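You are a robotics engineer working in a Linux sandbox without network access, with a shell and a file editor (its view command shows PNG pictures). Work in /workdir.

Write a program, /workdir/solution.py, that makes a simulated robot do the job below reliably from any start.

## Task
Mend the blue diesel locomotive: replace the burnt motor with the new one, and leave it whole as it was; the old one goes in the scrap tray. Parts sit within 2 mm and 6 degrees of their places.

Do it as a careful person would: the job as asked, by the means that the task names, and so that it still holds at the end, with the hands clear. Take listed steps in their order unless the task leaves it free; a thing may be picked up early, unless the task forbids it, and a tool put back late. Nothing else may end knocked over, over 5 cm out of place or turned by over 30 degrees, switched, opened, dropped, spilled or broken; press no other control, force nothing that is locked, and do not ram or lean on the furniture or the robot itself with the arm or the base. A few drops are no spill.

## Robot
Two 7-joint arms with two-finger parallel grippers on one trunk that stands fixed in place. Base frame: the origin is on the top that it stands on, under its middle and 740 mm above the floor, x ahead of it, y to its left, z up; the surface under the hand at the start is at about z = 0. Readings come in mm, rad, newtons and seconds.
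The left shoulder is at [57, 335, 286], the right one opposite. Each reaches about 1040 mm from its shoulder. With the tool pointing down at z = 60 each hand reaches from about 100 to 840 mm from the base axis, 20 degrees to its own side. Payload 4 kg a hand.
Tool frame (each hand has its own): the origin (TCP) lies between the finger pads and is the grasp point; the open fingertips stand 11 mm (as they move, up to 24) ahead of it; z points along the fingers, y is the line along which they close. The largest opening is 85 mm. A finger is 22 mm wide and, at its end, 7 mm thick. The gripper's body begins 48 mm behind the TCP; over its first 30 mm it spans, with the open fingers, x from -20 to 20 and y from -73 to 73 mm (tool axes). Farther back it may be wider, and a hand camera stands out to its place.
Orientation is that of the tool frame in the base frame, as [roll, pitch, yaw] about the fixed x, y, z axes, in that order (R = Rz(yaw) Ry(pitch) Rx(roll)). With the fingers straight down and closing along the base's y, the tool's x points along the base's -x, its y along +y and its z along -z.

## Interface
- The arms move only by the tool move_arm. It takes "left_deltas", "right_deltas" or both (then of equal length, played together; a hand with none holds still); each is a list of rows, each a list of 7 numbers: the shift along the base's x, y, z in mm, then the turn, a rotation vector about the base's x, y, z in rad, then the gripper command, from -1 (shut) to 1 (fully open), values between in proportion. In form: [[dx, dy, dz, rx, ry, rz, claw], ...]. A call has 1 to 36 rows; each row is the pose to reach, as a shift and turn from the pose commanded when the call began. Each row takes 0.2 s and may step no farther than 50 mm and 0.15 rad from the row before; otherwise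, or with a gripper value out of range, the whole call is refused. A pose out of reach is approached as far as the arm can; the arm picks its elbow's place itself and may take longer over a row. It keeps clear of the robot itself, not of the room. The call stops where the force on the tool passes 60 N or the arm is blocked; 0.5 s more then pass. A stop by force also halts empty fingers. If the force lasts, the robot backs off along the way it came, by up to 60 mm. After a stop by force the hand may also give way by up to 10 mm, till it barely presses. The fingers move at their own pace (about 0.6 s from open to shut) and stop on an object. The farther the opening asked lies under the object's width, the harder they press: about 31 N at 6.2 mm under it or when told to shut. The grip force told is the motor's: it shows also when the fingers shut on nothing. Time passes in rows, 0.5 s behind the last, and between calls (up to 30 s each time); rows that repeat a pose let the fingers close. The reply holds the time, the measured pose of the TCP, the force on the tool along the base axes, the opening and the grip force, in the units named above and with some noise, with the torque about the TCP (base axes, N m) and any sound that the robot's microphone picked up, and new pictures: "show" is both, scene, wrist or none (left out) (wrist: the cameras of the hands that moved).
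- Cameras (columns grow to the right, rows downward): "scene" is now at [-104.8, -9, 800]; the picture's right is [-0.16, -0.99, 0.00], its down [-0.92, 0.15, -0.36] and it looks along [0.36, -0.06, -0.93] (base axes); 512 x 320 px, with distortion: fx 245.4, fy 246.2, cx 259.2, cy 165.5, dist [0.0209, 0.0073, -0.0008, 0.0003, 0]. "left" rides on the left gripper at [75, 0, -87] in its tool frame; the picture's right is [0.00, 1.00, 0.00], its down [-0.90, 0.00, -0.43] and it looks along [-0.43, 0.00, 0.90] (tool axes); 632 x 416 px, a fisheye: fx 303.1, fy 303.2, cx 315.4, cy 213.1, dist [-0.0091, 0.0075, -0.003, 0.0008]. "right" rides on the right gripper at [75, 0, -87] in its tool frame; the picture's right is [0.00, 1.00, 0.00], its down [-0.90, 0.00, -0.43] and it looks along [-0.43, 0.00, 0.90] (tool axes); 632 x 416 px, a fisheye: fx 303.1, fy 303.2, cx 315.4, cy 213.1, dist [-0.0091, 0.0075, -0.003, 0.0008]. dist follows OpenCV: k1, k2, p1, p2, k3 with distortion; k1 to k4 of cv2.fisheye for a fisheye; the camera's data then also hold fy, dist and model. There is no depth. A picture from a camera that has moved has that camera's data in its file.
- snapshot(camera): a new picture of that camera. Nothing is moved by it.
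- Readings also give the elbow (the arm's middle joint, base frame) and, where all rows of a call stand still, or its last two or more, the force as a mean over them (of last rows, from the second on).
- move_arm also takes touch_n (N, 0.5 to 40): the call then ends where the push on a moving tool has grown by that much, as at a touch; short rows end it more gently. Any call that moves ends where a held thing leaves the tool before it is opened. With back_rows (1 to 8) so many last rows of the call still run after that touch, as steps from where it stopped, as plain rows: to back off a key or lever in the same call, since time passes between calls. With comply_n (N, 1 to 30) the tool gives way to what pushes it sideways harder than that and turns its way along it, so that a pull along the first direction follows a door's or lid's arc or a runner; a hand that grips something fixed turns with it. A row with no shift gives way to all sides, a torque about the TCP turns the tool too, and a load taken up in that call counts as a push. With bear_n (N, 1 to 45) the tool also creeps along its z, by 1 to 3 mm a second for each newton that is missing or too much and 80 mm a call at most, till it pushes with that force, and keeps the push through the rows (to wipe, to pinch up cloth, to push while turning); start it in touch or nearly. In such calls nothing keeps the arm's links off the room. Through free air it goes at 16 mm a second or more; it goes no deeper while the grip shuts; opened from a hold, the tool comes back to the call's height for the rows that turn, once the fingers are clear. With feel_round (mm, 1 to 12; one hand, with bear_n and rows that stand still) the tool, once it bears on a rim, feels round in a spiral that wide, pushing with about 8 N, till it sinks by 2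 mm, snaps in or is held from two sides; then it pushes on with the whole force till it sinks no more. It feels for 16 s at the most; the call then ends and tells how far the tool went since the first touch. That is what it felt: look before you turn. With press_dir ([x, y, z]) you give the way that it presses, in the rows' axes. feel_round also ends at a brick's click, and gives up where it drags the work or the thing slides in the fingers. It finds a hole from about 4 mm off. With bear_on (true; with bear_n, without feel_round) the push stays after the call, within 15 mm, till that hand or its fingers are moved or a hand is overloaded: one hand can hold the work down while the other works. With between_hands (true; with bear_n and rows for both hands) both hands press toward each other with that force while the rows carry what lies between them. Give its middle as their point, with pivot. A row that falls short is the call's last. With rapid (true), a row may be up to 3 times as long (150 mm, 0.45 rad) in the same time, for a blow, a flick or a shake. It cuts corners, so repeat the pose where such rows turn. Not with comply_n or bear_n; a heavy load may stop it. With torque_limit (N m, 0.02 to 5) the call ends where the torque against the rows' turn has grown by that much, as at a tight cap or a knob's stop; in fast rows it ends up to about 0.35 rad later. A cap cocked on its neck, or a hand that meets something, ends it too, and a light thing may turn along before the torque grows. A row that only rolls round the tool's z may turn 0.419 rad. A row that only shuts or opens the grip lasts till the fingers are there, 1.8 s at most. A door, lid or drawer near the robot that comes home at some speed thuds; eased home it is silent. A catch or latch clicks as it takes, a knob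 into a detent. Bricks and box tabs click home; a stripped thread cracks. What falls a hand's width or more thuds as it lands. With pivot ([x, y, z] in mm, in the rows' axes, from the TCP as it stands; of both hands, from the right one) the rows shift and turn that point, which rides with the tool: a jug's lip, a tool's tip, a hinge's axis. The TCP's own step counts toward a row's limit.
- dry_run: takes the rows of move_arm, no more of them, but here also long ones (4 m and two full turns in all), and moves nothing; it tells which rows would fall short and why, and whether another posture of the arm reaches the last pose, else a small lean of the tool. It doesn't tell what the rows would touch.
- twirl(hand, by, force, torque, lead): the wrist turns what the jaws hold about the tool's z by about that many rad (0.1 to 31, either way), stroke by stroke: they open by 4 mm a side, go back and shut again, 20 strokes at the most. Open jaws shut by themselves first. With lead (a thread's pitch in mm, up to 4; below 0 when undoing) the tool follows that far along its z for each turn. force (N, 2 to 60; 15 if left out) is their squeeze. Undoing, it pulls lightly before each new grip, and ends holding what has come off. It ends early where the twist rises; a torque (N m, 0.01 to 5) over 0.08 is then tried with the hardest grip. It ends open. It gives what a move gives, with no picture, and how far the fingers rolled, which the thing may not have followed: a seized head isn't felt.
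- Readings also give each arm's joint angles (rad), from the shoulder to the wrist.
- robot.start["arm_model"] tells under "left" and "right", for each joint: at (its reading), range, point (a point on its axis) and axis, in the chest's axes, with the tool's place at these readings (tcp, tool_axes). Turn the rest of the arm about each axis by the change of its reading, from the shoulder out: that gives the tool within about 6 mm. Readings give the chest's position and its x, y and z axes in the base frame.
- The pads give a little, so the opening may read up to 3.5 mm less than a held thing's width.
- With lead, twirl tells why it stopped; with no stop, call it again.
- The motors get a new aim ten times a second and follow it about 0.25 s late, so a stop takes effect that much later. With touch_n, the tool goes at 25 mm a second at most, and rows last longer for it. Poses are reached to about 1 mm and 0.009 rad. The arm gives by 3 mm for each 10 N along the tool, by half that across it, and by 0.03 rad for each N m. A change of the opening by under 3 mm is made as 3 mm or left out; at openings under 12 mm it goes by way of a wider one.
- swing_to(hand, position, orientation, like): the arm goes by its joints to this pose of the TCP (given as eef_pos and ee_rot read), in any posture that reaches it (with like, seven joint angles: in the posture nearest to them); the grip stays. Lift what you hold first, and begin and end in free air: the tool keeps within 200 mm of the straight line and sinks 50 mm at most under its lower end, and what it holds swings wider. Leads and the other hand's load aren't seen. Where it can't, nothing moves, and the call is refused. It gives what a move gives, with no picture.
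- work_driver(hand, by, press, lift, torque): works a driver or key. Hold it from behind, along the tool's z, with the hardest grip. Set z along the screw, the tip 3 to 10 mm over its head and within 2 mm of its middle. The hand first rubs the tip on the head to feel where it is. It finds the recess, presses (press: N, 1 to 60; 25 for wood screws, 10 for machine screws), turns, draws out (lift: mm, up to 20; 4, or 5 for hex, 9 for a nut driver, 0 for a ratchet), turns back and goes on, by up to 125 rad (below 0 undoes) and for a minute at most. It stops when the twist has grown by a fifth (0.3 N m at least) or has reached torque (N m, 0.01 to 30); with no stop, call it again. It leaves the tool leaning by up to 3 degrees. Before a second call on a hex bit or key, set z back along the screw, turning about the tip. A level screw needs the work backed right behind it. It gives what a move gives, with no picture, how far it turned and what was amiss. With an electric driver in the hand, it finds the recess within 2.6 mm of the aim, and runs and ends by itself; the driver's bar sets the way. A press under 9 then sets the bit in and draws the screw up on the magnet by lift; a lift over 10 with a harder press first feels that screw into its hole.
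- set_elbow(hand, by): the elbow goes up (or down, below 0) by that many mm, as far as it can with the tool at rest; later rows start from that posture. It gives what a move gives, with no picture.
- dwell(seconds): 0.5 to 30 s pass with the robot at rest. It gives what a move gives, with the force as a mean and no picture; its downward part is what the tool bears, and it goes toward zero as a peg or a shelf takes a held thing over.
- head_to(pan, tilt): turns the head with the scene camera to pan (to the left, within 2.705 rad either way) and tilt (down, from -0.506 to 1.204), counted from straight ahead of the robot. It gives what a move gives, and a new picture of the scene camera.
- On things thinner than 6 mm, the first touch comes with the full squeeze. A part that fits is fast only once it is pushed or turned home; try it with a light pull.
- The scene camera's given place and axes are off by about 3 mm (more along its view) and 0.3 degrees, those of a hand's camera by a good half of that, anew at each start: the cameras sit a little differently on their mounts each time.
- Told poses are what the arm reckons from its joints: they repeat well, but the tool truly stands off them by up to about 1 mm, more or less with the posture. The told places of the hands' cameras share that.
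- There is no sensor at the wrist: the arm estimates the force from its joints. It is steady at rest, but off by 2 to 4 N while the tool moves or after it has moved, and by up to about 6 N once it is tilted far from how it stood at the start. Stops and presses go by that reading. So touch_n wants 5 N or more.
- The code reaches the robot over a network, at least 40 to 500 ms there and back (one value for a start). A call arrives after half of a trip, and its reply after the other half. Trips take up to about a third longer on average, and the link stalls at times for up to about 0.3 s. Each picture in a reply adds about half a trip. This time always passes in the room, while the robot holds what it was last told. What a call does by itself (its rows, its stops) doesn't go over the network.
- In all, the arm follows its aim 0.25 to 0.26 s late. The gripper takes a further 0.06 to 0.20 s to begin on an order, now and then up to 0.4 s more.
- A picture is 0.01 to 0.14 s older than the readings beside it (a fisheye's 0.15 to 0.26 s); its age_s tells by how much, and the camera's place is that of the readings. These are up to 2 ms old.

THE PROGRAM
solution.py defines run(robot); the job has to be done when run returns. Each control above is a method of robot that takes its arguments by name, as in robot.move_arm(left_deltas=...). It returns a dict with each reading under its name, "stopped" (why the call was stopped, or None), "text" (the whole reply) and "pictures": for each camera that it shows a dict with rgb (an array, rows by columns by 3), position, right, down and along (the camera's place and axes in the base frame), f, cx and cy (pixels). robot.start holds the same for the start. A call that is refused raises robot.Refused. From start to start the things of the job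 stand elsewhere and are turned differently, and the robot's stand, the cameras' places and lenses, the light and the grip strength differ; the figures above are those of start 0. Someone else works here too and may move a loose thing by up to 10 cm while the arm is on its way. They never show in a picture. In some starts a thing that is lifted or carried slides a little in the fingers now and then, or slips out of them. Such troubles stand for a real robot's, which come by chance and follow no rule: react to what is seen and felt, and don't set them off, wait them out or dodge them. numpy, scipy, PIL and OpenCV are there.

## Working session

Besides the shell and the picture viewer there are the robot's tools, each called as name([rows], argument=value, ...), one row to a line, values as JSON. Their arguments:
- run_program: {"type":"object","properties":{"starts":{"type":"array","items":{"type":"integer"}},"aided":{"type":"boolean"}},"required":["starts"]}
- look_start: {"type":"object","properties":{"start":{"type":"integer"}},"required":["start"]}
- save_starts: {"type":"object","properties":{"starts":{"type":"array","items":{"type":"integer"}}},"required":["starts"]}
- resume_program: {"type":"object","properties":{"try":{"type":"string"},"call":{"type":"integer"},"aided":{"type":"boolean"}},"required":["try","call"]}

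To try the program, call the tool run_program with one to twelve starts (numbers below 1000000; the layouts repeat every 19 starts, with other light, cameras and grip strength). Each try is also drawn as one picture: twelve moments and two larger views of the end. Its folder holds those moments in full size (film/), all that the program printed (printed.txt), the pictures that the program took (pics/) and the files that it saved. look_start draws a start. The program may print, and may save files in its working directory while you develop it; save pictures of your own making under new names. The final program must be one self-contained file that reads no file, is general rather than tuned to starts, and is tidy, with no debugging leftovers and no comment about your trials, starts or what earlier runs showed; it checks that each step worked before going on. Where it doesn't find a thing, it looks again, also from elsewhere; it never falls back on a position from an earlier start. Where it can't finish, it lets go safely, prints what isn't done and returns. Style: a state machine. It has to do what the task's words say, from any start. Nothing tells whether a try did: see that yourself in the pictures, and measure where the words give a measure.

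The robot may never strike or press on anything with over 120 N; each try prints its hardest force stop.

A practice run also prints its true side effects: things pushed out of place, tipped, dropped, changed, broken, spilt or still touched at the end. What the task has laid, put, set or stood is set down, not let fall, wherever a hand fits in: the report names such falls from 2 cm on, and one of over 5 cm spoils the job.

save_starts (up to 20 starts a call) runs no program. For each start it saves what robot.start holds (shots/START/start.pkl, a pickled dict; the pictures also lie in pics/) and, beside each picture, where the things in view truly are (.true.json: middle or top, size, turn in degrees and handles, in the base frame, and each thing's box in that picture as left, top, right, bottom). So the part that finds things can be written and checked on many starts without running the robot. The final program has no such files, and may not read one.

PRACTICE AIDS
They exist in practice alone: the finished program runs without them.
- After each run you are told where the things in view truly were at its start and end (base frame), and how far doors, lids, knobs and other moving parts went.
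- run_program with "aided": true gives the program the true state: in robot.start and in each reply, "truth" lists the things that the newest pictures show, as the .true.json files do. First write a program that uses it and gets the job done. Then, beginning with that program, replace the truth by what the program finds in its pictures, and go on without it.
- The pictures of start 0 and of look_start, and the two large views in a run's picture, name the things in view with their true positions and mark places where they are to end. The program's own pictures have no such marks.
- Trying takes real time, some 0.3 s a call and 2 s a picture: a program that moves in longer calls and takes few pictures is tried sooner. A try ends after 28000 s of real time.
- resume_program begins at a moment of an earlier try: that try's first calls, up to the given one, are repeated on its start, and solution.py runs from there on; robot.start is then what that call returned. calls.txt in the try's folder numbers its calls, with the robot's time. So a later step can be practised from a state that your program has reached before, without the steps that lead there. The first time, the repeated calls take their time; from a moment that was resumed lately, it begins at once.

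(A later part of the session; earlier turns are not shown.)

View /tmp/a.png

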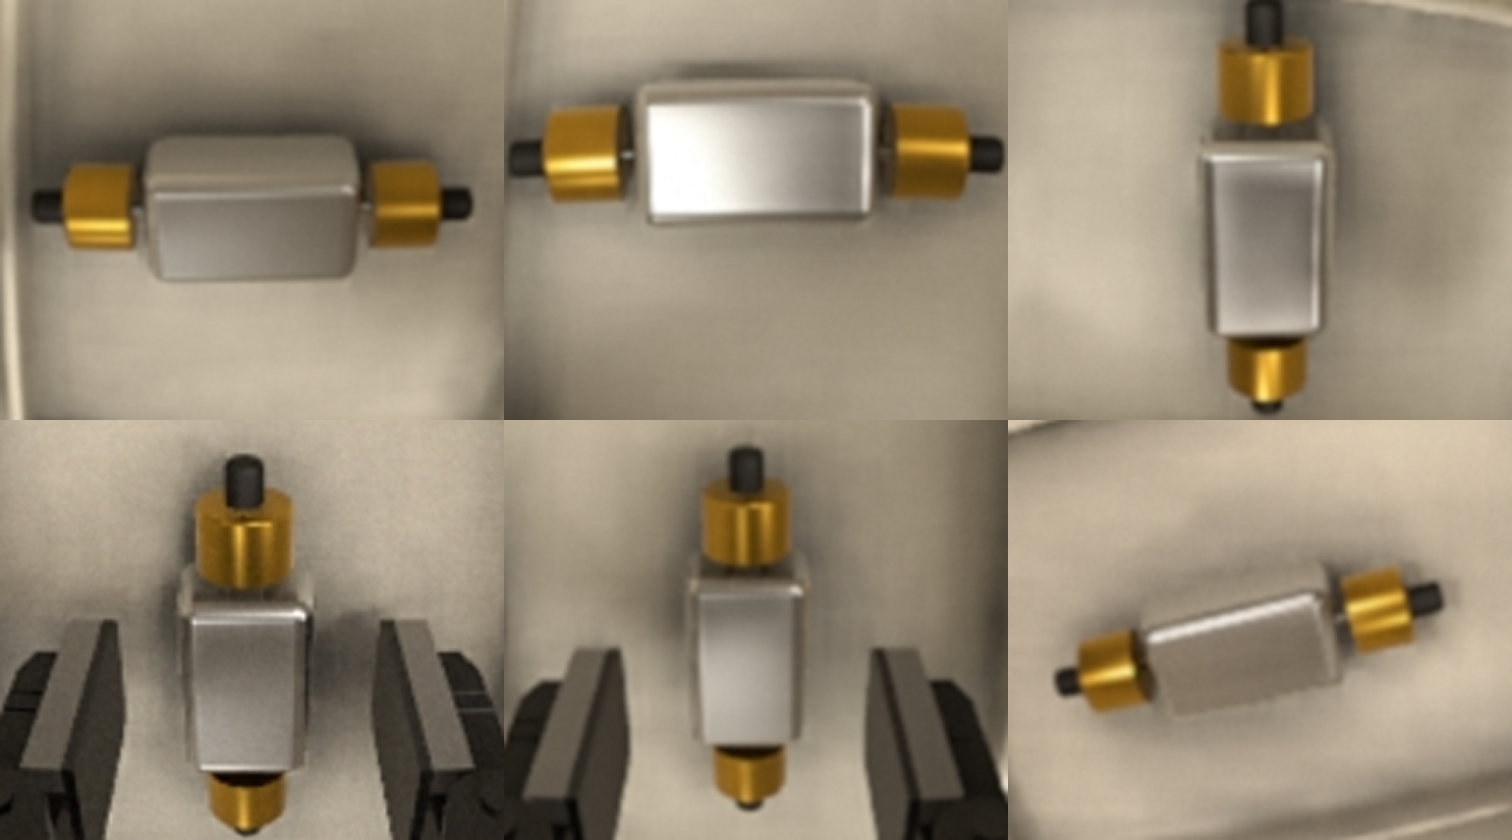

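```bash
cd /workdir; ls; ls runs; cat dev/aided.py; cat dev/base.py dev/cam.py dev/show.py; nproc; free -g
```

```text
dev
pics
runs
shots
solution.py
start0
summ.py
002_start7
003_start7
004_start7
005_start7
006_start7
007_start8
008_start8
009_start0
009_start8
010_start1
010_start10
010_start11
010_start12
010_start13
010_start14
010_start2
010_start3
010_start4
010_start5
010_start6
010_start9
011_start12
import numpy as np, pickle, cv2, sys
from scipy.spatial.transform import Rotation as Rot
np.set_printoptions(precision=1,suppress=True,linewidth=170)
Z=np.array([0,0,1.])
_f=open('log.txt','w')
_p=print
def print(*a): _p(*a,file=_f,flush=True)
def pose(p,yaw=0.):
    T=np.eye(4); T[:3,:3]=Rot.from_euler('z',yaw).as_matrix(); T[:3,3]=p; return T
def up(T,h):
    T=T.copy(); T[2,3]+=h; return T
def at_z(T,z):
    T=T.copy(); T[2,3]=z; return T
FLIP=np.diag([1,-1,-1,1.]); HALF=pose([0,0,0],np.pi)
def tool(p,yaw): return pose(p,yaw)@FLIP
def yaw_of(T): return np.arctan2(T[1,0],T[0,0])
N=[0]
class Arm:
    def __init__(s,robot,h,sh):
        s.r=robot; s.h=h; s.sh=sh; s.side=1 if h=='left' else -1; s.claw=1.; s.held=None
    @property
    def last(s): return s.sh['last']
    def pose(s):
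        T=np.eye(4); T[:3,:3]=Rot.from_euler('xyz',s.last[s.h+'_ee_rot']).as_matrix(); T[:3,3]=s.last[s.h+'_eef_pos']; return T
    def note(s,r,tag):
        s.sh['last']=r
        for t in r.get('truth',[]):
            if 'size' not in t: continue
            o=s.sh['T'].get(t['name']); s.sh['T'][t['name']]=t
            c=np.array(t.get('centre',t.get('top')))
            if t['name']==s.held:
                rel=np.linalg.inv(s.pose())@np.r_[c,1]
                if s.rel is None: s.rel=rel; s.tilt=0
                if np.abs(rel-s.rel).max()>1.6 or abs(t['tilt']-s.tilt)>1: print('!! IN HAND',tag,r['t'],s.rel[:3],'->',rel[:3],t,'tcp',s.pose()[:3,3],'w',r[s.h+'_width']); s.rel=rel; s.tilt=t['tilt']
            elif o and np.abs(c-o.get('centre',o.get('top'))).max()>2: print('!! MOVED',tag,r['t'],o.get('centre',o.get('top')),o['yaw'],'->',t,'tcp',s.pose()[:3,3])
        extra=[l for l in r['text'].split('\n') if not l.startswith(('left_','right_','chest','head','t:','left joints','right joints','truth'))]
        extra=[l for l in extra if 'changed by as much' not in l]
        if extra: print('  ',tag,r['t'],extra)
    def move(s,*Ts,step=40,hold=0,tag='',pic=None,**kw):
        T0=s.pose(); rows=[]; A=T0
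        for B in Ts:
            d=B[:3,3]-A[:3,3]; rv=Rot.from_matrix(B[:3,:3]@A[:3,:3].T).as_rotvec()
            n=int(max(1,np.ceil(np.linalg.norm(d)/step),np.ceil(np.linalg.norm(rv)/0.14)))
            for i in range(1,n+1):
                R=Rot.from_rotvec(rv*i/n).as_matrix()@A[:3,:3]
                rows.append([*map(float,A[:3,3]+d*i/n-T0[:3,3]),*map(float,Rot.from_matrix(R@T0[:3,:3].T).as_rotvec()),s.claw])
            A=B
        if pic: kw['show']='wrist'; hold=max(hold,2)
        rows+=[rows[-1]]*hold
        r=s.r.move_arm(**{s.h+'_deltas':rows},**kw); s.note(r,tag or pic)
        if pic: s.save(r,s.h,pic)
        e=np.linalg.norm(s.pose()[:3,3]-Ts[-1][:3,3])
        if e>3 and not r['stopped']: print('  SHORT',tag,pic,e,Ts[-1][:3,3],r[s.h+'_joint angles'])
        return r
    def save(s,r,cam,name):
        p=dict(r['pictures'][cam]); p['read']={k:v for k,v in r.items() if k!='pictures'}; p['cam']=cam; p['T']=dict(s.sh['T']); N[0]+=1
        pickle.dump(p,open(f'{N[0]:02d}_{name}.pkl','wb'))
    def shift(s,dz,hold=2,tag='',**kw):
        r=s.r.move_arm(**{s.h+'_deltas':[[0,0,float(dz),0,0,0,s.claw]]*(1+hold)},**kw); s.note(r,tag); return r
    def grip(s,w,**kw):
        s.claw=-1. if w is None else w/42.5-1
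        return s.shift(0,hold=1,tag='grip',**kw)
    def settle(s,T,n=3):
        for i in range(n):
            e=np.linalg.norm(s.pose()[:2,3]-T[:2,3])
            if e<0.5: break
            s.move(T,tag='settle')
    def park(s):
        T=tool([230,s.side*620,250],-s.side*0.6); return T
def reach(a,T):
    w=T[:3,3]-T[:3,2]*309.5-[60,a.side*335,286]; return 255<np.linalg.norm(w)<722
def run(robot):
    sh={'last':robot.start,'T':{t['name']:t for t in robot.start['truth'] if 'size' in t}}
    T=sh['T']; L,R=Arm(robot,'left',sh),Arm(robot,'right',sh)
    def P(n):
        t=T[n]; return pose([*t.get('centre',t.get('top'))[:2],t['foot_top_z'][0] if 'foot_top_z' in t else 4],np.radians(t['yaw']))
    def G(a,Pp,h):
        g=up(Pp,h)@FLIP
        return g if g[1,0]*a.side<0 else g@HALF
    for a in (L,R):
        p=a.pose(); p[0,3]=300; q=p.copy(); q[:3,3]=[280,a.side*max(300,a.side*p[1,3]),290]
        a.move(p,q)
        k=a.park()
        like=[-1.0,0.15,0,1.9,0,1.1,1.6]
        r=robot.swing_to(hand=a.h,position=k[:3,3].tolist(),orientation=Rot.from_matrix(k[:3,:3]).as_euler('xyz').tolist(),like=like); a.note(r,'swing')
        print(a.h,'parked',r['t'],r[a.h+'_joint angles'],r[a.h+'_elbow'],a.pose()[:3,3])
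    r=robot.head_to(pan=0,tilt=1.15); L.note(r,'head'); L.save(r,'scene','survey')
    act=[None]
    def use(a):
        if act[0] is a: return
        if act[0]:
            b=act[0]; b.move(at_z(b.pose(),200),tool([280,b.side*330,260],-b.side*1.2),b.park(),tag='park'); print(b.h,'parked',b.last[b.h+'_joint angles'])
            r=robot.snapshot(camera='scene'); b.save(dict(b.last,pictures=r['pictures']),'scene','scene')
        act[0]=a; a.claw=1.
        a.move(tool([280,a.side*330,260],-a.side*1.2),tool([240,a.side*50,280],-a.side*np.pi/2),pic='over')
    def pick(name,h,w,top,goal=None):
        for tries in range(4):
            order=[act[0]]+[a for a in (R,L) if a is not act[0]] if act[0] else [R,L]
            ok=[a for a in order if reach(a,G(a,P(name),h)) and (goal is None or reach(a,G(a,goal(),h)))]
            a=ok[0] if ok else max(order,key=lambda a:-a.side*P(name)[1,3])
            use(a); a.claw=1.; g=G(a,P(name),h); tag=name.split()[0][:4]+name.split()[1][:2]
            a.move(at_z(a.pose(),max(130,a.pose()[2,3])),at_z(g,130),pic=tag+'_far')
            g2=G(a,P(name),h)
            if np.abs(g2-g).max()>5: continue
            a.claw=w/42.5-1
            a.move(at_z(g,P(name)[2,3]+top+30),pic=tag+'_near')
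            g2=G(a,P(name),h)
            if np.abs(g2-g).max()>5: continue
            if T[name]['tilt']>5: print('TILTED',T[name]); raise SystemExit
            a.settle(at_z(g,a.pose()[2,3])); a.move(g,step=10,touch_n=10,tag='down'); r=a.grip(None)
            print(a.h,'gripped',name,r['t'],r[a.h+'_width'],r[a.h+'_grip_force'],r[a.h+'_force'],'elbow',r[a.h+'_elbow'],r[a.h+'_joint angles'])
            a.held=name; a.rel=None; r=a.shift(0,hold=0,show='wrist'); a.save(r,a.h,tag+'_grip')
            r=a.move(up(g,8),step=2,tag='pull')
            if not r['stopped']: r=a.move(at_z(g,h+66),step=15,pic=tag+'_lift')
            if not r['stopped'] and r[a.h+'_width']>8: return a
            lost(a)
    def lost(a):
        r=robot.dwell(seconds=1); a.note(r,'lost'); n=a.held; a.held=None; a.claw=1.
        a.move(at_z(a.pose(),150),pic='lost'); print('LOST',T.get(n))
    def spot(a,half):
        c=P('service stand'); best=None
        obs=[]
        for n,t in T.items():
            if n==a.held or 'foot_top_z' not in t: continue
            obs.append((np.array(t['centre'][:2]),np.radians(t['yaw']),np.array(t['size'][:2])/2,n=='locomotive leaflet'))
        if 'scrap tray' not in T: t=T['diesel scrap']; obs.append((np.array(t['top'][:2]),np.radians(t['yaw']),np.array([65,50]),False))
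        obs+=[(np.array([0,0]),0,np.array([60,50]),True),(np.array([60,335]),0,np.array([60,60]),True),(np.array([60,-335]),0,np.array([60,60]),True)]
        X=np.stack(np.meshgrid(np.arange(130,480,8),np.arange(-400,400,8)),-1).reshape(-1,2).astype(float)
        def dist(Q):
            D=[]
            for o,y,hs,tall in obs:
                q=np.abs((Q-o)@np.array([[np.cos(y),-np.sin(y)],[np.sin(y),np.cos(y)]]))-hs
                D.append(np.linalg.norm(np.maximum(q,0),axis=1))
            return np.min(D,0)
        for y in (yaw_of(c),-np.pi/2,-np.pi/3,-2*np.pi/3):
            u=np.array([np.cos(y),np.sin(y)])
            m=np.min([dist(X+u*k)-35 for k in np.linspace(-half,half,9)]+[dist(X)-55],0)
            for side in (1,-1):
                rr=np.linalg.norm(X-[60,side*335],axis=1); m=np.where((rr>262)&(rr<680),m,-99)
            sc=np.minimum(m,15)-0.03*np.linalg.norm(X-c[:2,3],axis=1)-2*abs(y-yaw_of(c)); i=sc.argmax()
            if best is None or sc[i]>best[0]: best=(sc[i],m[i],pose([*X[i],0],y))
        print('spot',best[1],best[2][:2,3],np.degrees(yaw_of(best[2]))); return best[2]
    def transfer(name,h,w,top,goal,snap=False,half=0):
        for tries in range(4):
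            a=pick(name,h,w,top,goal); tag=name.split()[0][:4]+name.split()[1][:2]
            if a is None: return
            Pg=goal() if goal else spot(a,half)
            g=G(a,Pg,h)
            r=a.move(at_z(g,h+66),step=25,pic=tag+'_carried')
            if r['stopped']: lost(a); continue
            if goal:
                if np.abs(goal()-Pg).max()>5: Pg=goal(); g=G(a,Pg,h); a.move(at_z(g,h+66),step=25,pic=tag+'_carried')
                t=T[name]; e=Pg[:2,3]-t['centre'][:2]-(g[:2,3]-a.pose()[:2,3])
                if np.abs(e).max()>1.3: print('correct',e); g[:2,3]+=e
                if Pg[2,3]>20:
                    r=a.move(at_z(g,h+56),pic=tag+'_above')
                    if r['stopped']: lost(a); continue
                    a.settle(at_z(g,h+56))
            if Pg[2,3]<20:
                r=a.move(up(g,15),step=15)
                if r['stopped']: lost(a); continue
            r=a.move(up(g,-8),step=3,touch_n=6,tag='touch')
            print('touch',name,r['t'],'dz',a.pose()[2,3]-g[2,3],r[a.h+'_force'],r['stopped'][:60] if r['stopped'] else None)
            if r['stopped'] and 'changed by' not in r['stopped']: lost(a); continue
            if snap or a.pose()[2,3]-g[2,3]>1.5:
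                tot=0; z0=a.pose()[2,3]
                for i in range(15):
                    if 'heard' in r or r[a.h+'_force'][2]>(35 if snap else 6): break
                    d=3
                    r=a.shift(-d,hold=0,tag='press'); tot+=d
                    print('   press',round(a.pose()[2,3]-g[2,3],1),r[a.h+'_force'])
                a.shift(a.pose()[2,3]-(z0-tot),hold=0)
            a.held=None; a.grip(w)
            a.claw=w/42.5-1; a.move(up(a.pose(),30),step=15); a.claw=1.
            a.move(at_z(g,max(g[2,3]+50,100)),pic=tag+'_placed'); print('placed',T[name])
            return
    seat=lambda z:(lambda: at_z(P('diesel chassis'),z))
    try:
        transfer('locomotive body',31,56,36,None,half=107)
        transfer('circuit board',27.5,36,10,None,half=51)
        transfer('burnt motor',29.5,38,16,lambda:P('diesel scrap'))
        transfer('new motor',29.5,38,16,seat(29))
        transfer('circuit board',27.5,36,10,seat(47),True)
        transfer('locomotive body',31,56,36,seat(29),True)
    except SystemExit: pass
    a=act[0]; a.move(at_z(a.pose(),200),pic='end')
import numpy as np, pickle, cv2
from scipy.spatial.transform import Rotation as Rot
np.set_printoptions(precision=2,suppress=True,linewidth=170)
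def down(yaw):
    c,s=np.cos(yaw),np.sin(yaw)
    return np.array([[c,s,0],[s,-c,0],[0,0,-1.]])
class Bot:
    def __init__(s,robot):
        s.r=robot; s.last=robot.start; s.n=0
        s.p={h:np.array(s.last[h+'_eef_pos'],float) for h in('left','right')}
        s.R={h:Rot.from_euler('xyz',s.last[h+'_ee_rot']).as_matrix() for h in('left','right')}
        s.claw={h:(1.0 if s.last[h+'_grip_force']<5 and s.last[h+'_width']>80 else -1 if s.last[h+'_grip_force']>5 else s.last[h+'_width']/42.5-1) for h in('left','right')}
    def pos(s,h): return np.array(s.last[h+'_eef_pos'],float)
    def rot(s,h): return Rot.from_euler('xyz',s.last[h+'_ee_rot']).as_matrix()
    def rep(s,h,tag=''):
        l=s.last
        print(tag,h,'t',l['t'],'p',s.pos(h),'cmd',s.p[h],'rerr',np.degrees(Rot.from_matrix(s.rot(h)@s.R[h].T).as_rotvec()),'F',l.get(h+'_mean force',l[h+'_force']),'w',l[h+'_width'],'g',l[h+'_grip_force'],'stop',str(l['stopped'])[:90],{k:v for k,v in l.items() if 'sound' in k or 'heard' in k})
    def go(s,h,p=None,R=None,claw=None,step=40,hold=0,tag='',**kw):
        p=s.p[h] if p is None else np.array(p,float); R=s.R[h] if R is None else R
        if claw is not None: s.claw[h]=claw
        d=p-s.p[h]; rv=Rot.from_matrix(R@s.R[h].T).as_rotvec()
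        n=int(max(1,np.ceil(np.linalg.norm(d)/step),np.ceil(np.linalg.norm(rv)/0.14)))
        if n+hold>36:
            s.go(h,s.p[h]+d/2,Rot.from_rotvec(rv/2).as_matrix()@s.R[h],step=step,**kw)
            if s.last['stopped']: return s.last
            return s.go(h,p,R,step=step,hold=hold,tag=tag,**kw)
        rows=[[*map(float,d*(i+1)/n),*map(float,rv*(i+1)/n),float(s.claw[h])] for i in range(n)]
        rows+=[rows[-1]]*hold
        s.last=s.r.move_arm(**{h+'_deltas':rows},**kw)
        if s.last['stopped']: s.p[h]=s.pos(h); s.R[h]=s.rot(h)
        else: s.p[h]=p.copy(); s.R[h]=R.copy()
        s.rep(h,tag); return s.last
    def snap(s,cam,name):
        r=s.r.snapshot(camera=cam); pic=dict(r['pictures'][cam])
        pic['read']={k:v for k,v in r.items() if k!='pictures'}
        pickle.dump(pic,open(name+'.pkl','wb'))
        return pic
def W(w): return w/42.5-1
import numpy as np,cv2,pickle
np.set_printoptions(precision=2,suppress=True,linewidth=170)
def ray(p,uv):
    K=np.array([[p['f'],0,p['cx']],[0,p['fy'],p['cy']],[0,0,1.]]); uv=np.array(uv,float).reshape(-1,1,2)
    n=(cv2.fisheye.undistortPoints(uv,K,np.array(p['dist'],float)) if p['model']=='fisheye' else cv2.undistortPoints(uv,K,np.array(p['dist'],float))).reshape(-1,2)
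    d=np.c_[n,np.ones(len(n))]@np.array([p['right'],p['down'],p['along']]); return d/np.linalg.norm(d,axis=1)[:,None]
def hit(p,uv,val,ax=2):
    d=ray(p,uv); o=np.array(p['position']); return o+d*((val-o[ax])/d[:,ax])[:,None]
def L(f): return pickle.load(open(f,'rb'))
import sys,pickle,cv2,glob,os,numpy as np
# show.py out scale cols file[:x0,y0,x1,y1] ...
out,sc,cols=sys.argv[1],float(sys.argv[2]),int(sys.argv[3]); ims=[]
for f in sys.argv[4:]:
    f,_,c=f.partition(':'); f=sorted(glob.glob(f))[0]
    im=pickle.load(open(f,'rb'))['rgb'][...,::-1] if f.endswith('pkl') else cv2.imread(f)
    if c:
        x0,y0,x1,y1=map(int,c.split(',')); im=im[y0:y1,x0:x1]
    ims.append(cv2.resize(np.ascontiguousarray(im),None,fx=sc,fy=sc,interpolation=cv2.INTER_CUBIC if sc>=1 else cv2.INTER_AREA))
H=max(i.shape[0] for i in ims);Wd=max(i.shape[1] for i in ims)
ims=[np.pad(i,((0,H-i.shape[0]),(0,Wd-i.shape[1]),(0,0))) for i in ims]
while len(ims)%cols: ims.append(np.zeros_like(ims[0]))
cv2.imwrite(out,np.vstack([np.hstack(ims[i:i+cols]) for i in range(0,len(ims),cols)]))
2
               total        used        free      shared  buff/cache   available
Mem:               3           0           3           0           0           3
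Swap:              0           0           0
```

```bash
cd /workdir; ls runs/010_start1; python3 dev/show.py /tmp/a.png 1.4 2 'runs/010_start1/*survey.pkl' 'runs/010_start3/*survey.pkl' 'runs/010_start5/*survey.pkl' 'runs/010_start10/*survey.pkl'; python3 dev/show.py /tmp/b.png 0.75 3 'runs/010_start1/*over.pkl' 'runs/010_start1/*locobo_far.pkl' 'runs/010_start1/*locobo_near.pkl' 'runs/010_start1/*locobo_grip.pkl' 'runs/010_start1/*locobo_lift.pkl' 'runs/010_start1/*locobo_placed.pkl' 'runs/010_start1/*circbo_far.pkl' 'runs/010_start1/*circbo_near.pkl' 'runs/010_start1/*circbo_lift.pkl'
```

```text
01_survey.pkl
02_over.pkl
03_locobo_far.pkl
04_locobo_near.pkl
05_locobo_grip.pkl
06_locobo_lift.pkl
07_locobo_carried.pkl
08_locobo_placed.pkl
09_circbo_far.pkl
10_circbo_near.pkl
11_circbo_grip.pkl
12_circbo_lift.pkl
13_circbo_carried.pkl
14_circbo_placed.pkl
15_burnmo_far.pkl
16_burnmo_near.pkl
17_burnmo_grip.pkl
18_burnmo_lift.pkl
19_burnmo_carried.pkl
20_burnmo_placed.pkl
21_newmo_far.pkl
22_newmo_near.pkl
23_newmo_grip.pkl
24_newmo_lift.pkl
25_newmo_carried.pkl
26_newmo_above.pkl
27_newmo_placed.pkl
28_circbo_far.pkl
29_circbo_near.pkl
30_circbo_grip.pkl
31_circbo_lift.pkl
32_circbo_carried.pkl
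33_circbo_above.pkl
34_circbo_placed.pkl
35_locobo_far.pkl
36_locobo_near.pkl
37_locobo_grip.pkl
38_locobo_lift.pkl
39_locobo_carried.pkl
40_locobo_above.pkl
41_locobo_placed.pkl
42_end.pkl
calls.txt
film
film.png
log.txt
pics
printed.txt
solution.py
```

View /tmp/a.png

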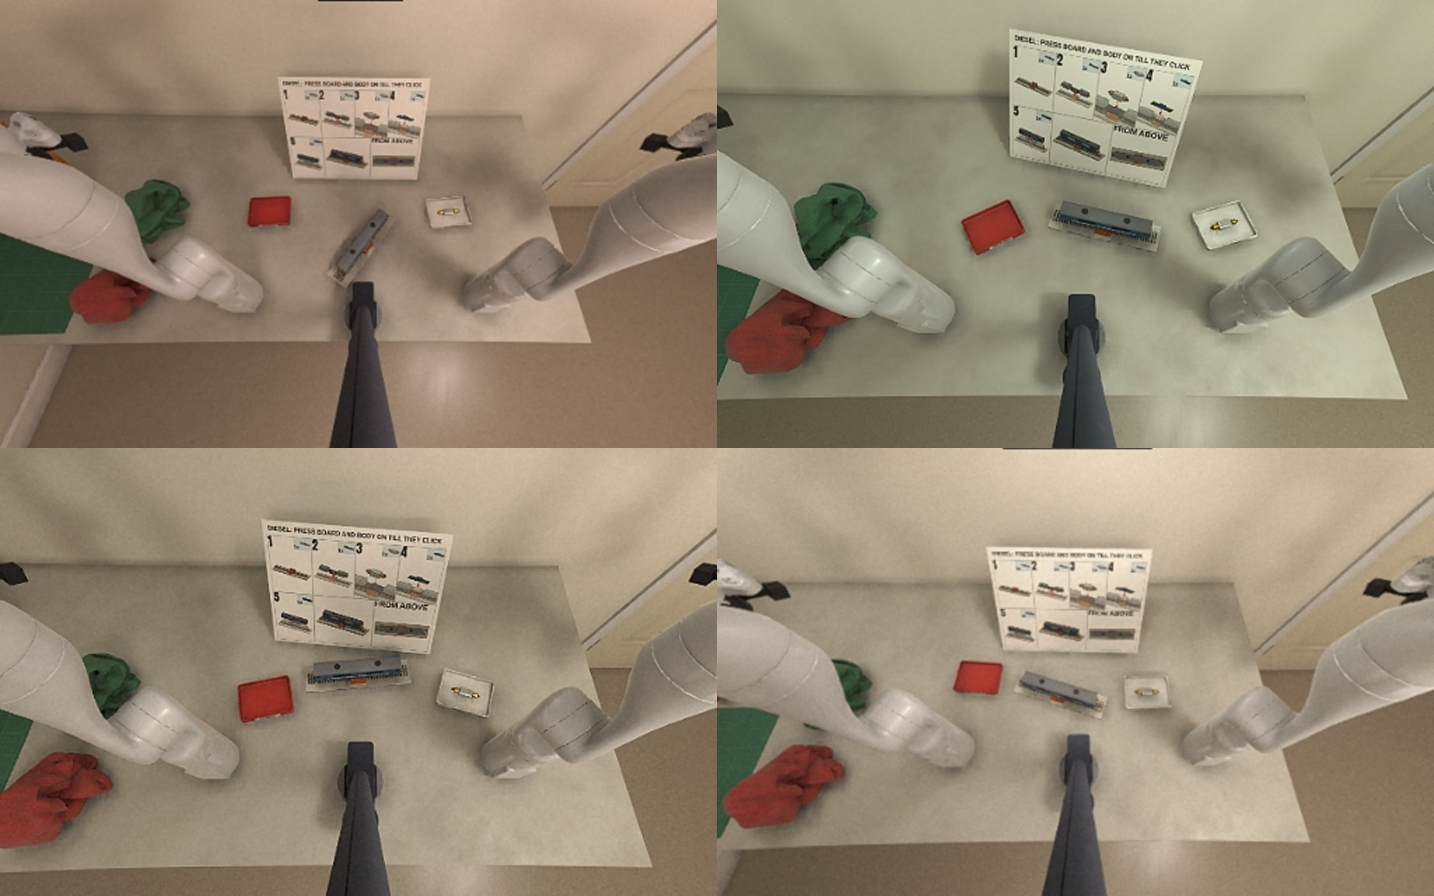

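View /tmp/b.png

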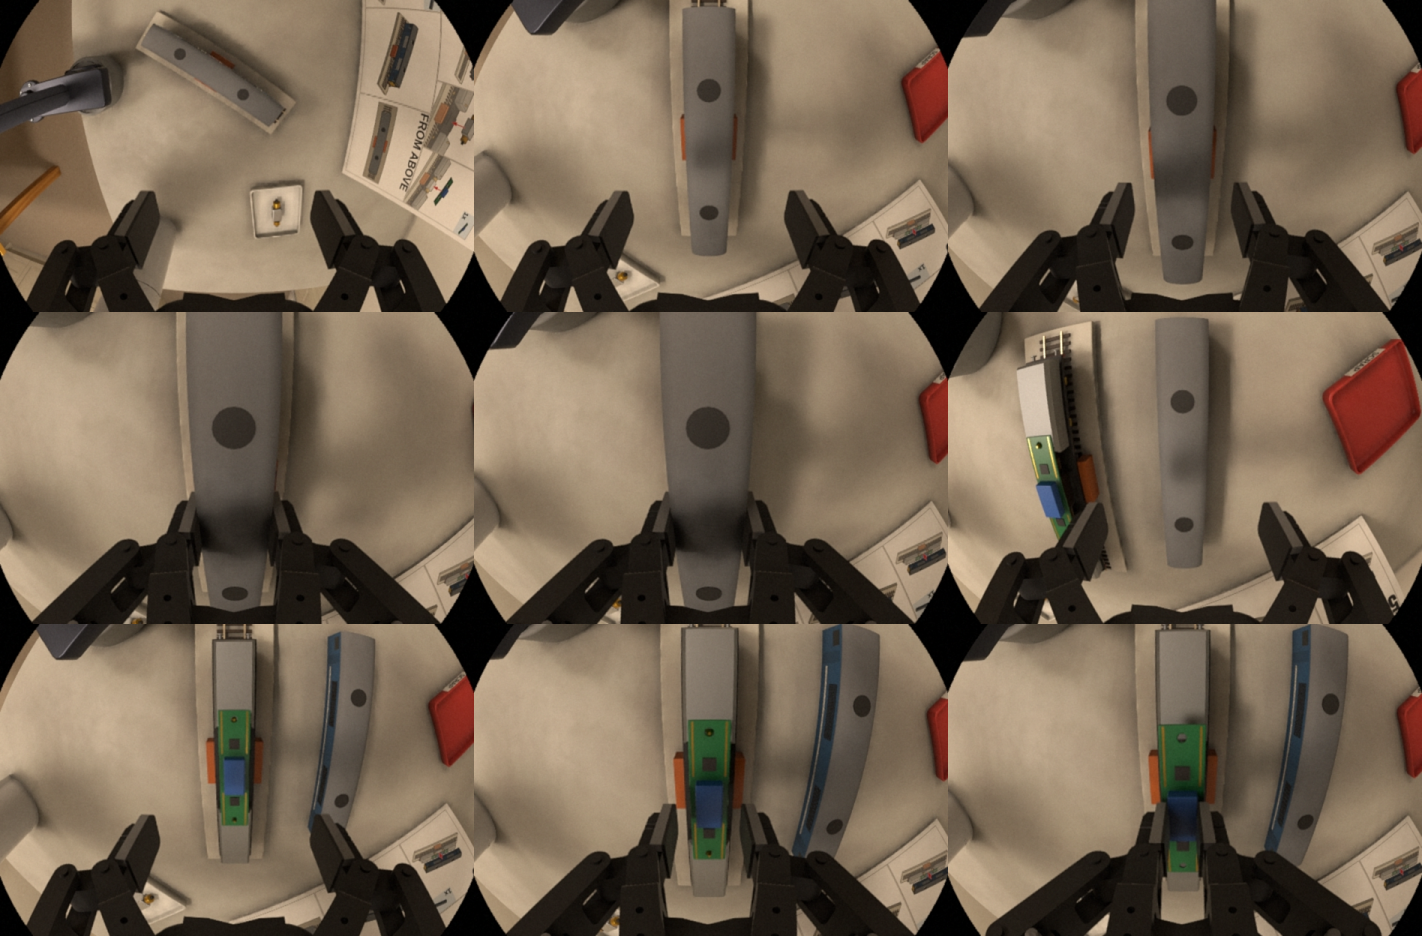

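```bash
cd /workdir; R=runs/010_start3; python3 dev/show.py /tmp/b.png 0.75 3 "$R/*burnmo_far.pkl" "$R/*burnmo_near.pkl" "$R/*burnmo_lift.pkl" "$R/*burnmo_carried.pkl" "$R/*newmo_far.pkl" "$R/*newmo_near.pkl" "$R/*newmo_lift.pkl" "$R/*newmo_above.pkl" "$R/*newmo_placed.pkl"  "$R/*circbo_above.pkl" "$R/*locobo_above.pkl" "$R/*end.pkl"; cat $R/log.txt | cut -c1-200 | head -70
```

```text
left parked 7.8 [-0.99, 0.133, 0.066, 1.913, -0.012, 1.096, 1.66] [86.0, 380.0, 703.2] [229.4 620.6 250.1]
right parked 25.7 [-1.002, 0.129, 0.047, 1.915, -0.007, 1.096, 1.648] [84.9, -379.0, 703.1] [ 230.  -619.4  250.5]
right gripped locomotive body 42.2 34.7 43.7 [1.6, 2.0, 0.3] elbow [281.2, -230.0, 630.0] [0.452, 0.623, -0.649, 2.154, 0.682, 0.59, -0.281]
   pull 45.1 ['heard: pop']
spot 15.74658530081966 [162. -32.] -104.0
touch locomotive body 53.2 dz -0.10000000000000142 [1.3, 2.2, 0.5] stopped in row 8 (right hand): the force on the tool changed
placed {'name': 'locomotive body', 'centre': [162.0, -32.0, 18.0], 'size': [214.0, 35.0, 36.0], 'yaw': -103.0, 'tilt': 0, 'foot_top_z': [0.0, 36.0]}
right gripped circuit board 65.1 16.0 43.7 [4.0, 1.8, -0.4] elbow [271.2, -239.0, 638.0] [0.438, 0.586, -0.679, 2.15, 0.658, 0.621, -0.262]
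   pull 67.9 ['heard: pop']
spot 12.886209155701984 [386. 120.] -89.99999999999999
touch circuit board 76.6 dz 0.1999999999999993 [0.3, 2.8, -0.7] stopped in row 8 (right hand): the force on the tool changed
placed {'name': 'circuit board', 'centre': [386.0, 120.0, 5.0], 'size': [102.0, 24.0, 10.0], 'yaw': -90.0, 'tilt': 0, 'foot_top_z': [0.0, 10.0]}
right gripped burnt motor 89.4 20.1 43.8 [1.8, 1.2, -0.5] elbow [276.2, -227.0, 632.1] [0.473, 0.614, -0.623, 2.168, 0.684, 0.56, -0.283]
touch burnt motor 101.3 dz 0.20000000000000284 [0.5, 0.9, 0.6] stopped in row 8 (right hand): the force on the tool changed
placed {'name': 'burnt motor', 'centre': [266.0, 217.0, 12.0], 'size': [71.0, 20.0, 16.0], 'yaw': -62.0, 'tilt': 0, 'foot_top_z': [4.0, 20.0]}
right parked [-1.028, 0.134, 0.012, 1.908, 0.002, 1.103, 1.641]
left gripped new motor 125.7 20.1 43.3 [0.5, -1.7, 1.4] elbow [232.1, -39.0, 392.9] [1.148, 1.321, -0.606, 0.504, 0.59, 1.401, -0.14]
touch new motor 139.7 dz 1.1000000000000014 [0.9, 0.4, 2.1] stopped in row 11 (left hand): the force on the tool changed
placed {'name': 'new motor', 'centre': [265.0, -56.0, 37.0], 'size': [71.0, 20.0, 16.0], 'yaw': -104.0, 'tilt': 0, 'foot_top_z': [29.0, 45.0]}
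left gripped circuit board 151.9 16.0 43.7 [1.8, -1.6, 0.7] elbow [341.0, 290.1, 596.8] [0.164, 0.747, -0.588, 2.035, 0.752, 0.588, 0.291]
touch circuit board 163.0 dz 1.5 [1.0, -0.2, 2.1] stopped in row 5 (left hand): the force on the tool changed 
   press 1.3 [-0.3, 1.2, 7.6]
   press 1.0 [-0.8, 2.8, 14.0]
   press 165.9 ['heard: snap']
   press 0.2 [-1.4, 3.5, 19.9]
placed {'name': 'circuit board', 'centre': [265.0, -56.0, 52.0], 'size': [102.0, 24.0, 10.0], 'yaw': -104.0, 'tilt': 0, 'foot_top_z': [47.0, 57.0]}
left gripped locomotive body 179.8 35.4 43.2 [-0.1, 0.0, 0.8] elbow [243.9, 121.0, 602.1] [0.873, 0.731, -0.604, 2.073, 0.778, 0.576, -0.243]
touch locomotive body 191.7 dz 0.7999999999999972 [0.8, -0.8, 1.8] stopped in row 11 (left hand): the force on the tool changed
   press 0.6 [1.0, 0.8, 8.2]
   press 0.6 [0.7, 2.0, 12.5]
   press 0.5 [0.1, 3.5, 19.1]
   press 195.7 ['heard: snap']
   press -0.9 [-0.4, 5.8, 24.4]
placed {'name': 'locomotive body', 'centre': [265.0, -56.0, 47.0], 'size': [214.0, 35.0, 36.0], 'yaw': -104.0, 'tilt': 0, 'foot_top_z': [29.0, 65.0]}
```

View /tmp/b.png

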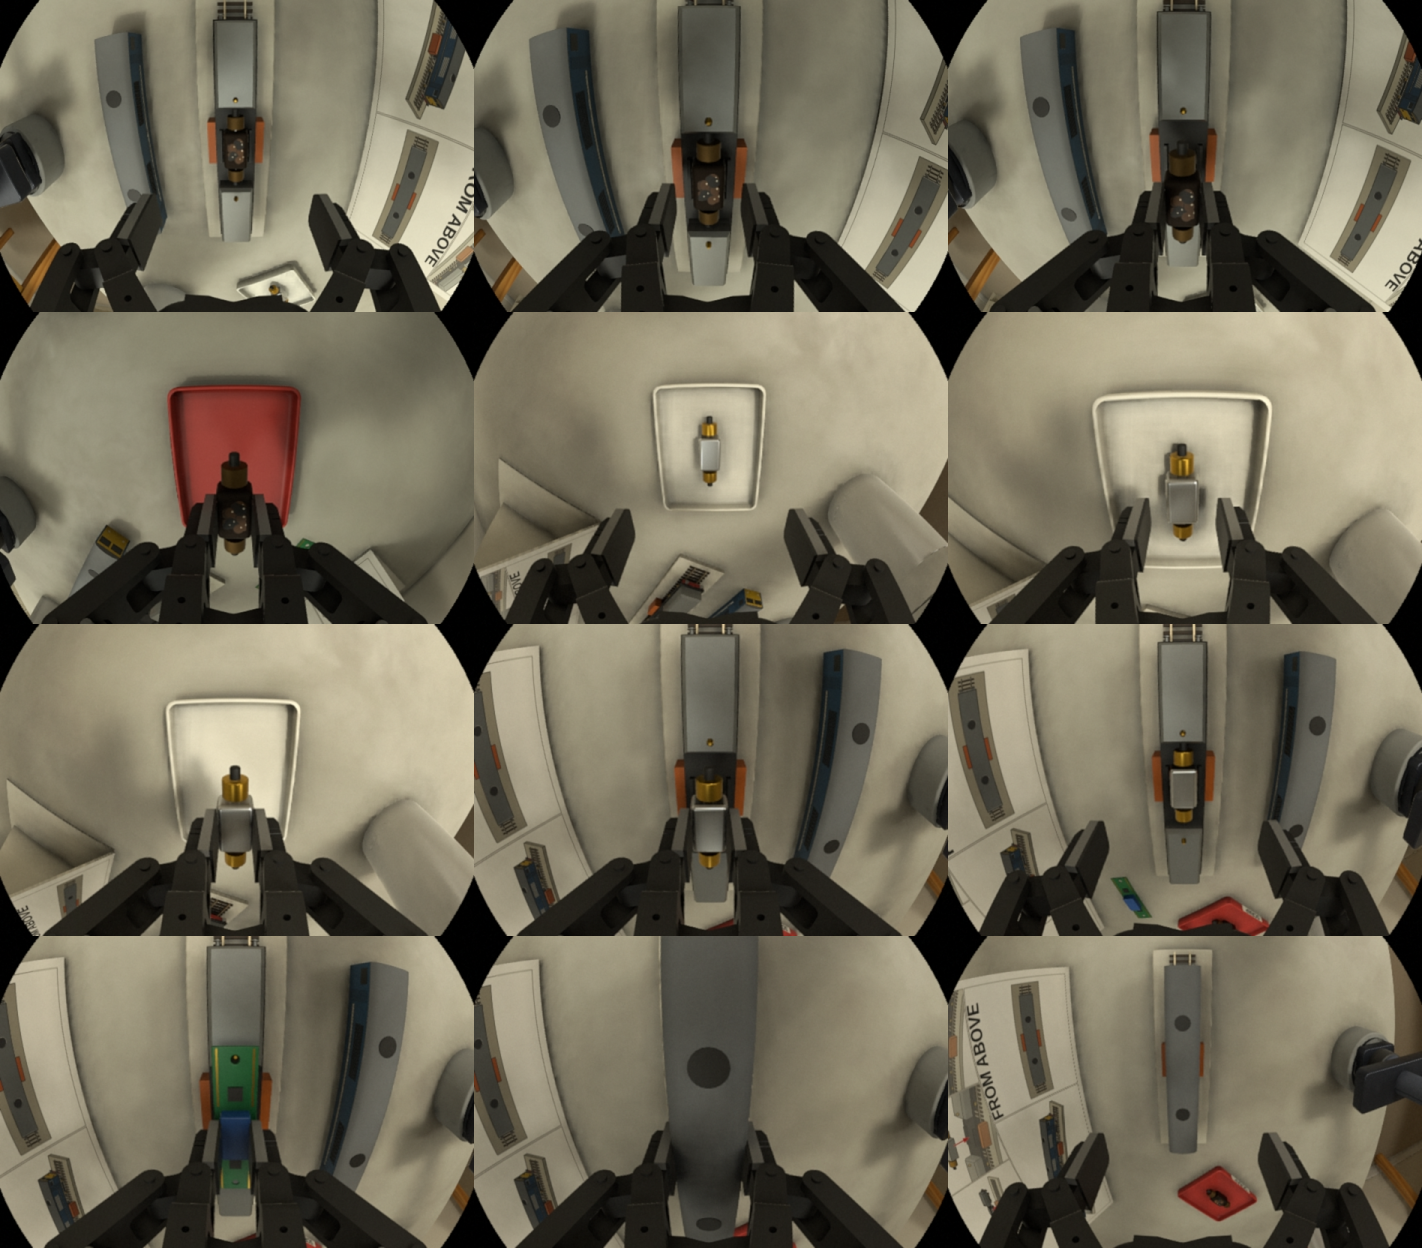

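```bash
cd /workdir; for s in 2 12; do echo == $s; grep -n -A9 "gripped new motor" runs/010_start$s/log.txt | cut -c1-330 | head -12; tail -5 runs/010_start$s/printed.txt | cut -c1-300; done; grep -h "IN HAND" runs/0{09,10}*/log.txt | cut -c1-140
```

```text
== 2
19:right gripped new motor 95.2 20.0 41.0 [0.9, 0.4, 0.4] elbow [267.0, -433.9, 637.0] [-0.44, 0.59, -0.548, 2.456, 1.077, 0.337, 0.696]
20-!! IN HAND newmo_lift 99.0 [-0.1  0.9 21. ] -> [ -4.3 -34.7  83.8] {'name': 'new motor', 'centre': [283.0, -348.0, 12.0], 'size': [71.0, 20.0, 16.0], 'yaw': -91.0, 'tilt': 180, 'foot_top_z': [4.0, 20.0]} tcp [ 316.3 -337.    95.8] w 0.0
21-!! MOVED newmo_lift 99.0 [316.0, -337.0, 8.0] -78.0 -> {'name': 'spares tray', 'centre': [308.0, -338.0, 8.0], 'size': [130.0, 100.0, 16.0], 'yaw': -79.0, 'tilt': 0, 'foot_top_z': [0.0, 16.0]} tcp [ 316.3 -337.    95.8]
22-   newmo_lift 99.0 ['stopped in row 5 (right hand): the held thing left the tool; the commanded pose is now the measured one']
23-LOST {'name': 'new motor', 'centre': [283.0, -348.0, 12.0], 'size': [71.0, 20.0, 16.0], 'yaw': -91.0, 'tilt': 180, 'foot_top_z': [4.0, 20.0]}
24-right parked [-2.072, 0.522, -1.471, 1.88, 0.539, 1.251, 1.033]
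25-TILTED {'name': 'new motor', 'centre': [283.0, -348.0, 12.0], 'size': [71.0, 20.0, 16.0], 'yaw': -91.0, 'tilt': 180, 'foot_top_z': [4.0, 20.0]}
26-   end 117.1 ['left hand out of reach, approached as far as the arm can: row 4 (row 4: joint 4 at its end (1 is at the shoulder); short by 38.0 mm and 0.0 rad)']
27-  SHORT  end 37.4173756428748 [ 283.2 -347.7  200. ] [1.251, 1.318, -0.632, 0.019, 0.63, 1.803, 0.33]
== 12
19:left gripped new motor 114.3 20.0 33.6 [-0.4, 0.0, 0.5] elbow [276.9, 54.0, 518.7] [0.923, 0.995, -0.695, 1.443, 0.71, 0.965, -0.211]
20-!! IN HAND newmo_lift 118.2 [-0.3 -0.5 21.6] -> [  1.6 -11.2  83.4] {'name': 'new motor', 'centre': [222.0, -200.0, 12.0], 'size': [71.0, 20.0, 16.0], 'yaw': -173.0, 'tilt': 180, 'foot_top_z': [4.0, 20.0]} tcp [ 210.9 -198.5   95.4] w 0.0
21-   newmo_lift 118.2 ['stopped in row 6 (left hand): the held thing left the tool; the commanded pose is now the measured one']
22-LOST {'name': 'new motor', 'centre': [222.0, -200.0, 12.0], 'size': [71.0, 20.0, 16.0], 'yaw': -173.0, 'tilt': 180, 'foot_top_z': [4.0, 20.0]}
23-TILTED {'name': 'new motor', 'centre': [222.0, -200.0, 12.0], 'size': [71.0, 20.0, 16.0], 'yaw': -173.0, 'tilt': 180, 'foot_top_z': [4.0, 20.0]}
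!! IN HAND locobo_carried 41.4 [ 0.3 -0.4 13.1] -> [-0.6  0.2 16.8] {'name': 'locomotive body', 'centre': [250.0, 23.0, 80.0], 'size': [214.
!! IN HAND newmo_lift 118.2 [-0.3 -0.5 21.6] -> [  1.6 -11.2  83.4] {'name': 'new motor', 'centre': [222.0, -200.0, 12.0], 'size': [71.0, 20
!! IN HAND circbo_lift 120.2 [ 0.1 -0.6 23.2] -> [-0.2  0.4 24.9] {'name': 'circuit board', 'centre': [129.0, -26.0, 68.0], 'size': [102.0, 
!! IN HAND locobo_lift 144.4 [ 0.4 -0.  12.4] -> [ 0.9 -0.4 17.2] {'name': 'locomotive body', 'centre': [217.0, -15.0, 79.0], 'size': [214.0
!! IN HAND locobo_lift 34.4 [-0.3  0.7 13.6] -> [ 0.2  0.1 21.2] {'name': 'locomotive body', 'centre': [359.0, -46.0, 76.0], 'size': [214.0,
!! IN HAND newmo_lift 99.0 [-0.1  0.9 21. ] -> [ -4.3 -34.7  83.8] {'name': 'new motor', 'centre': [283.0, -348.0, 12.0], 'size': [71.0, 20.
!! IN HAND press 128.7 [-0.2 -0.6 22.7] -> [-1.2 -0.7 21.1] {'name': 'circuit board', 'centre': [268.0, 6.0, 57.0], 'size': [102.0, 24.0, 10
!! IN HAND burnmo_carried 99.0 [ 0.8 -0.2 22. ] -> [ 0.4 -0.2 25.8] {'name': 'burnt motor', 'centre': [313.0, 262.0, 70.0], 'size': [71.0, 2
!! IN HAND newmo_carried 130.7 [ 0.1  0.4 20.9] -> [-0.2 -0.3 23. ] {'name': 'new motor', 'centre': [247.0, 21.0, 73.0], 'size': [71.0, 20.0
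!! IN HAND circbo_carried 162.0 [ 0.2  0.1 22.7] -> [ 0.2 -0.7 24.6] {'name': 'circuit board', 'centre': [248.0, 21.0, 69.0], 'size': [102.0
!! IN HAND locobo_carried 193.7 [ 0.4 -0.1 12.3] -> [-0.1  0.3 16.4] {'name': 'locomotive body', 'centre': [248.0, 20.0, 80.0], 'size': [214grep: runs/009*/log.txt: No such file or directory
```

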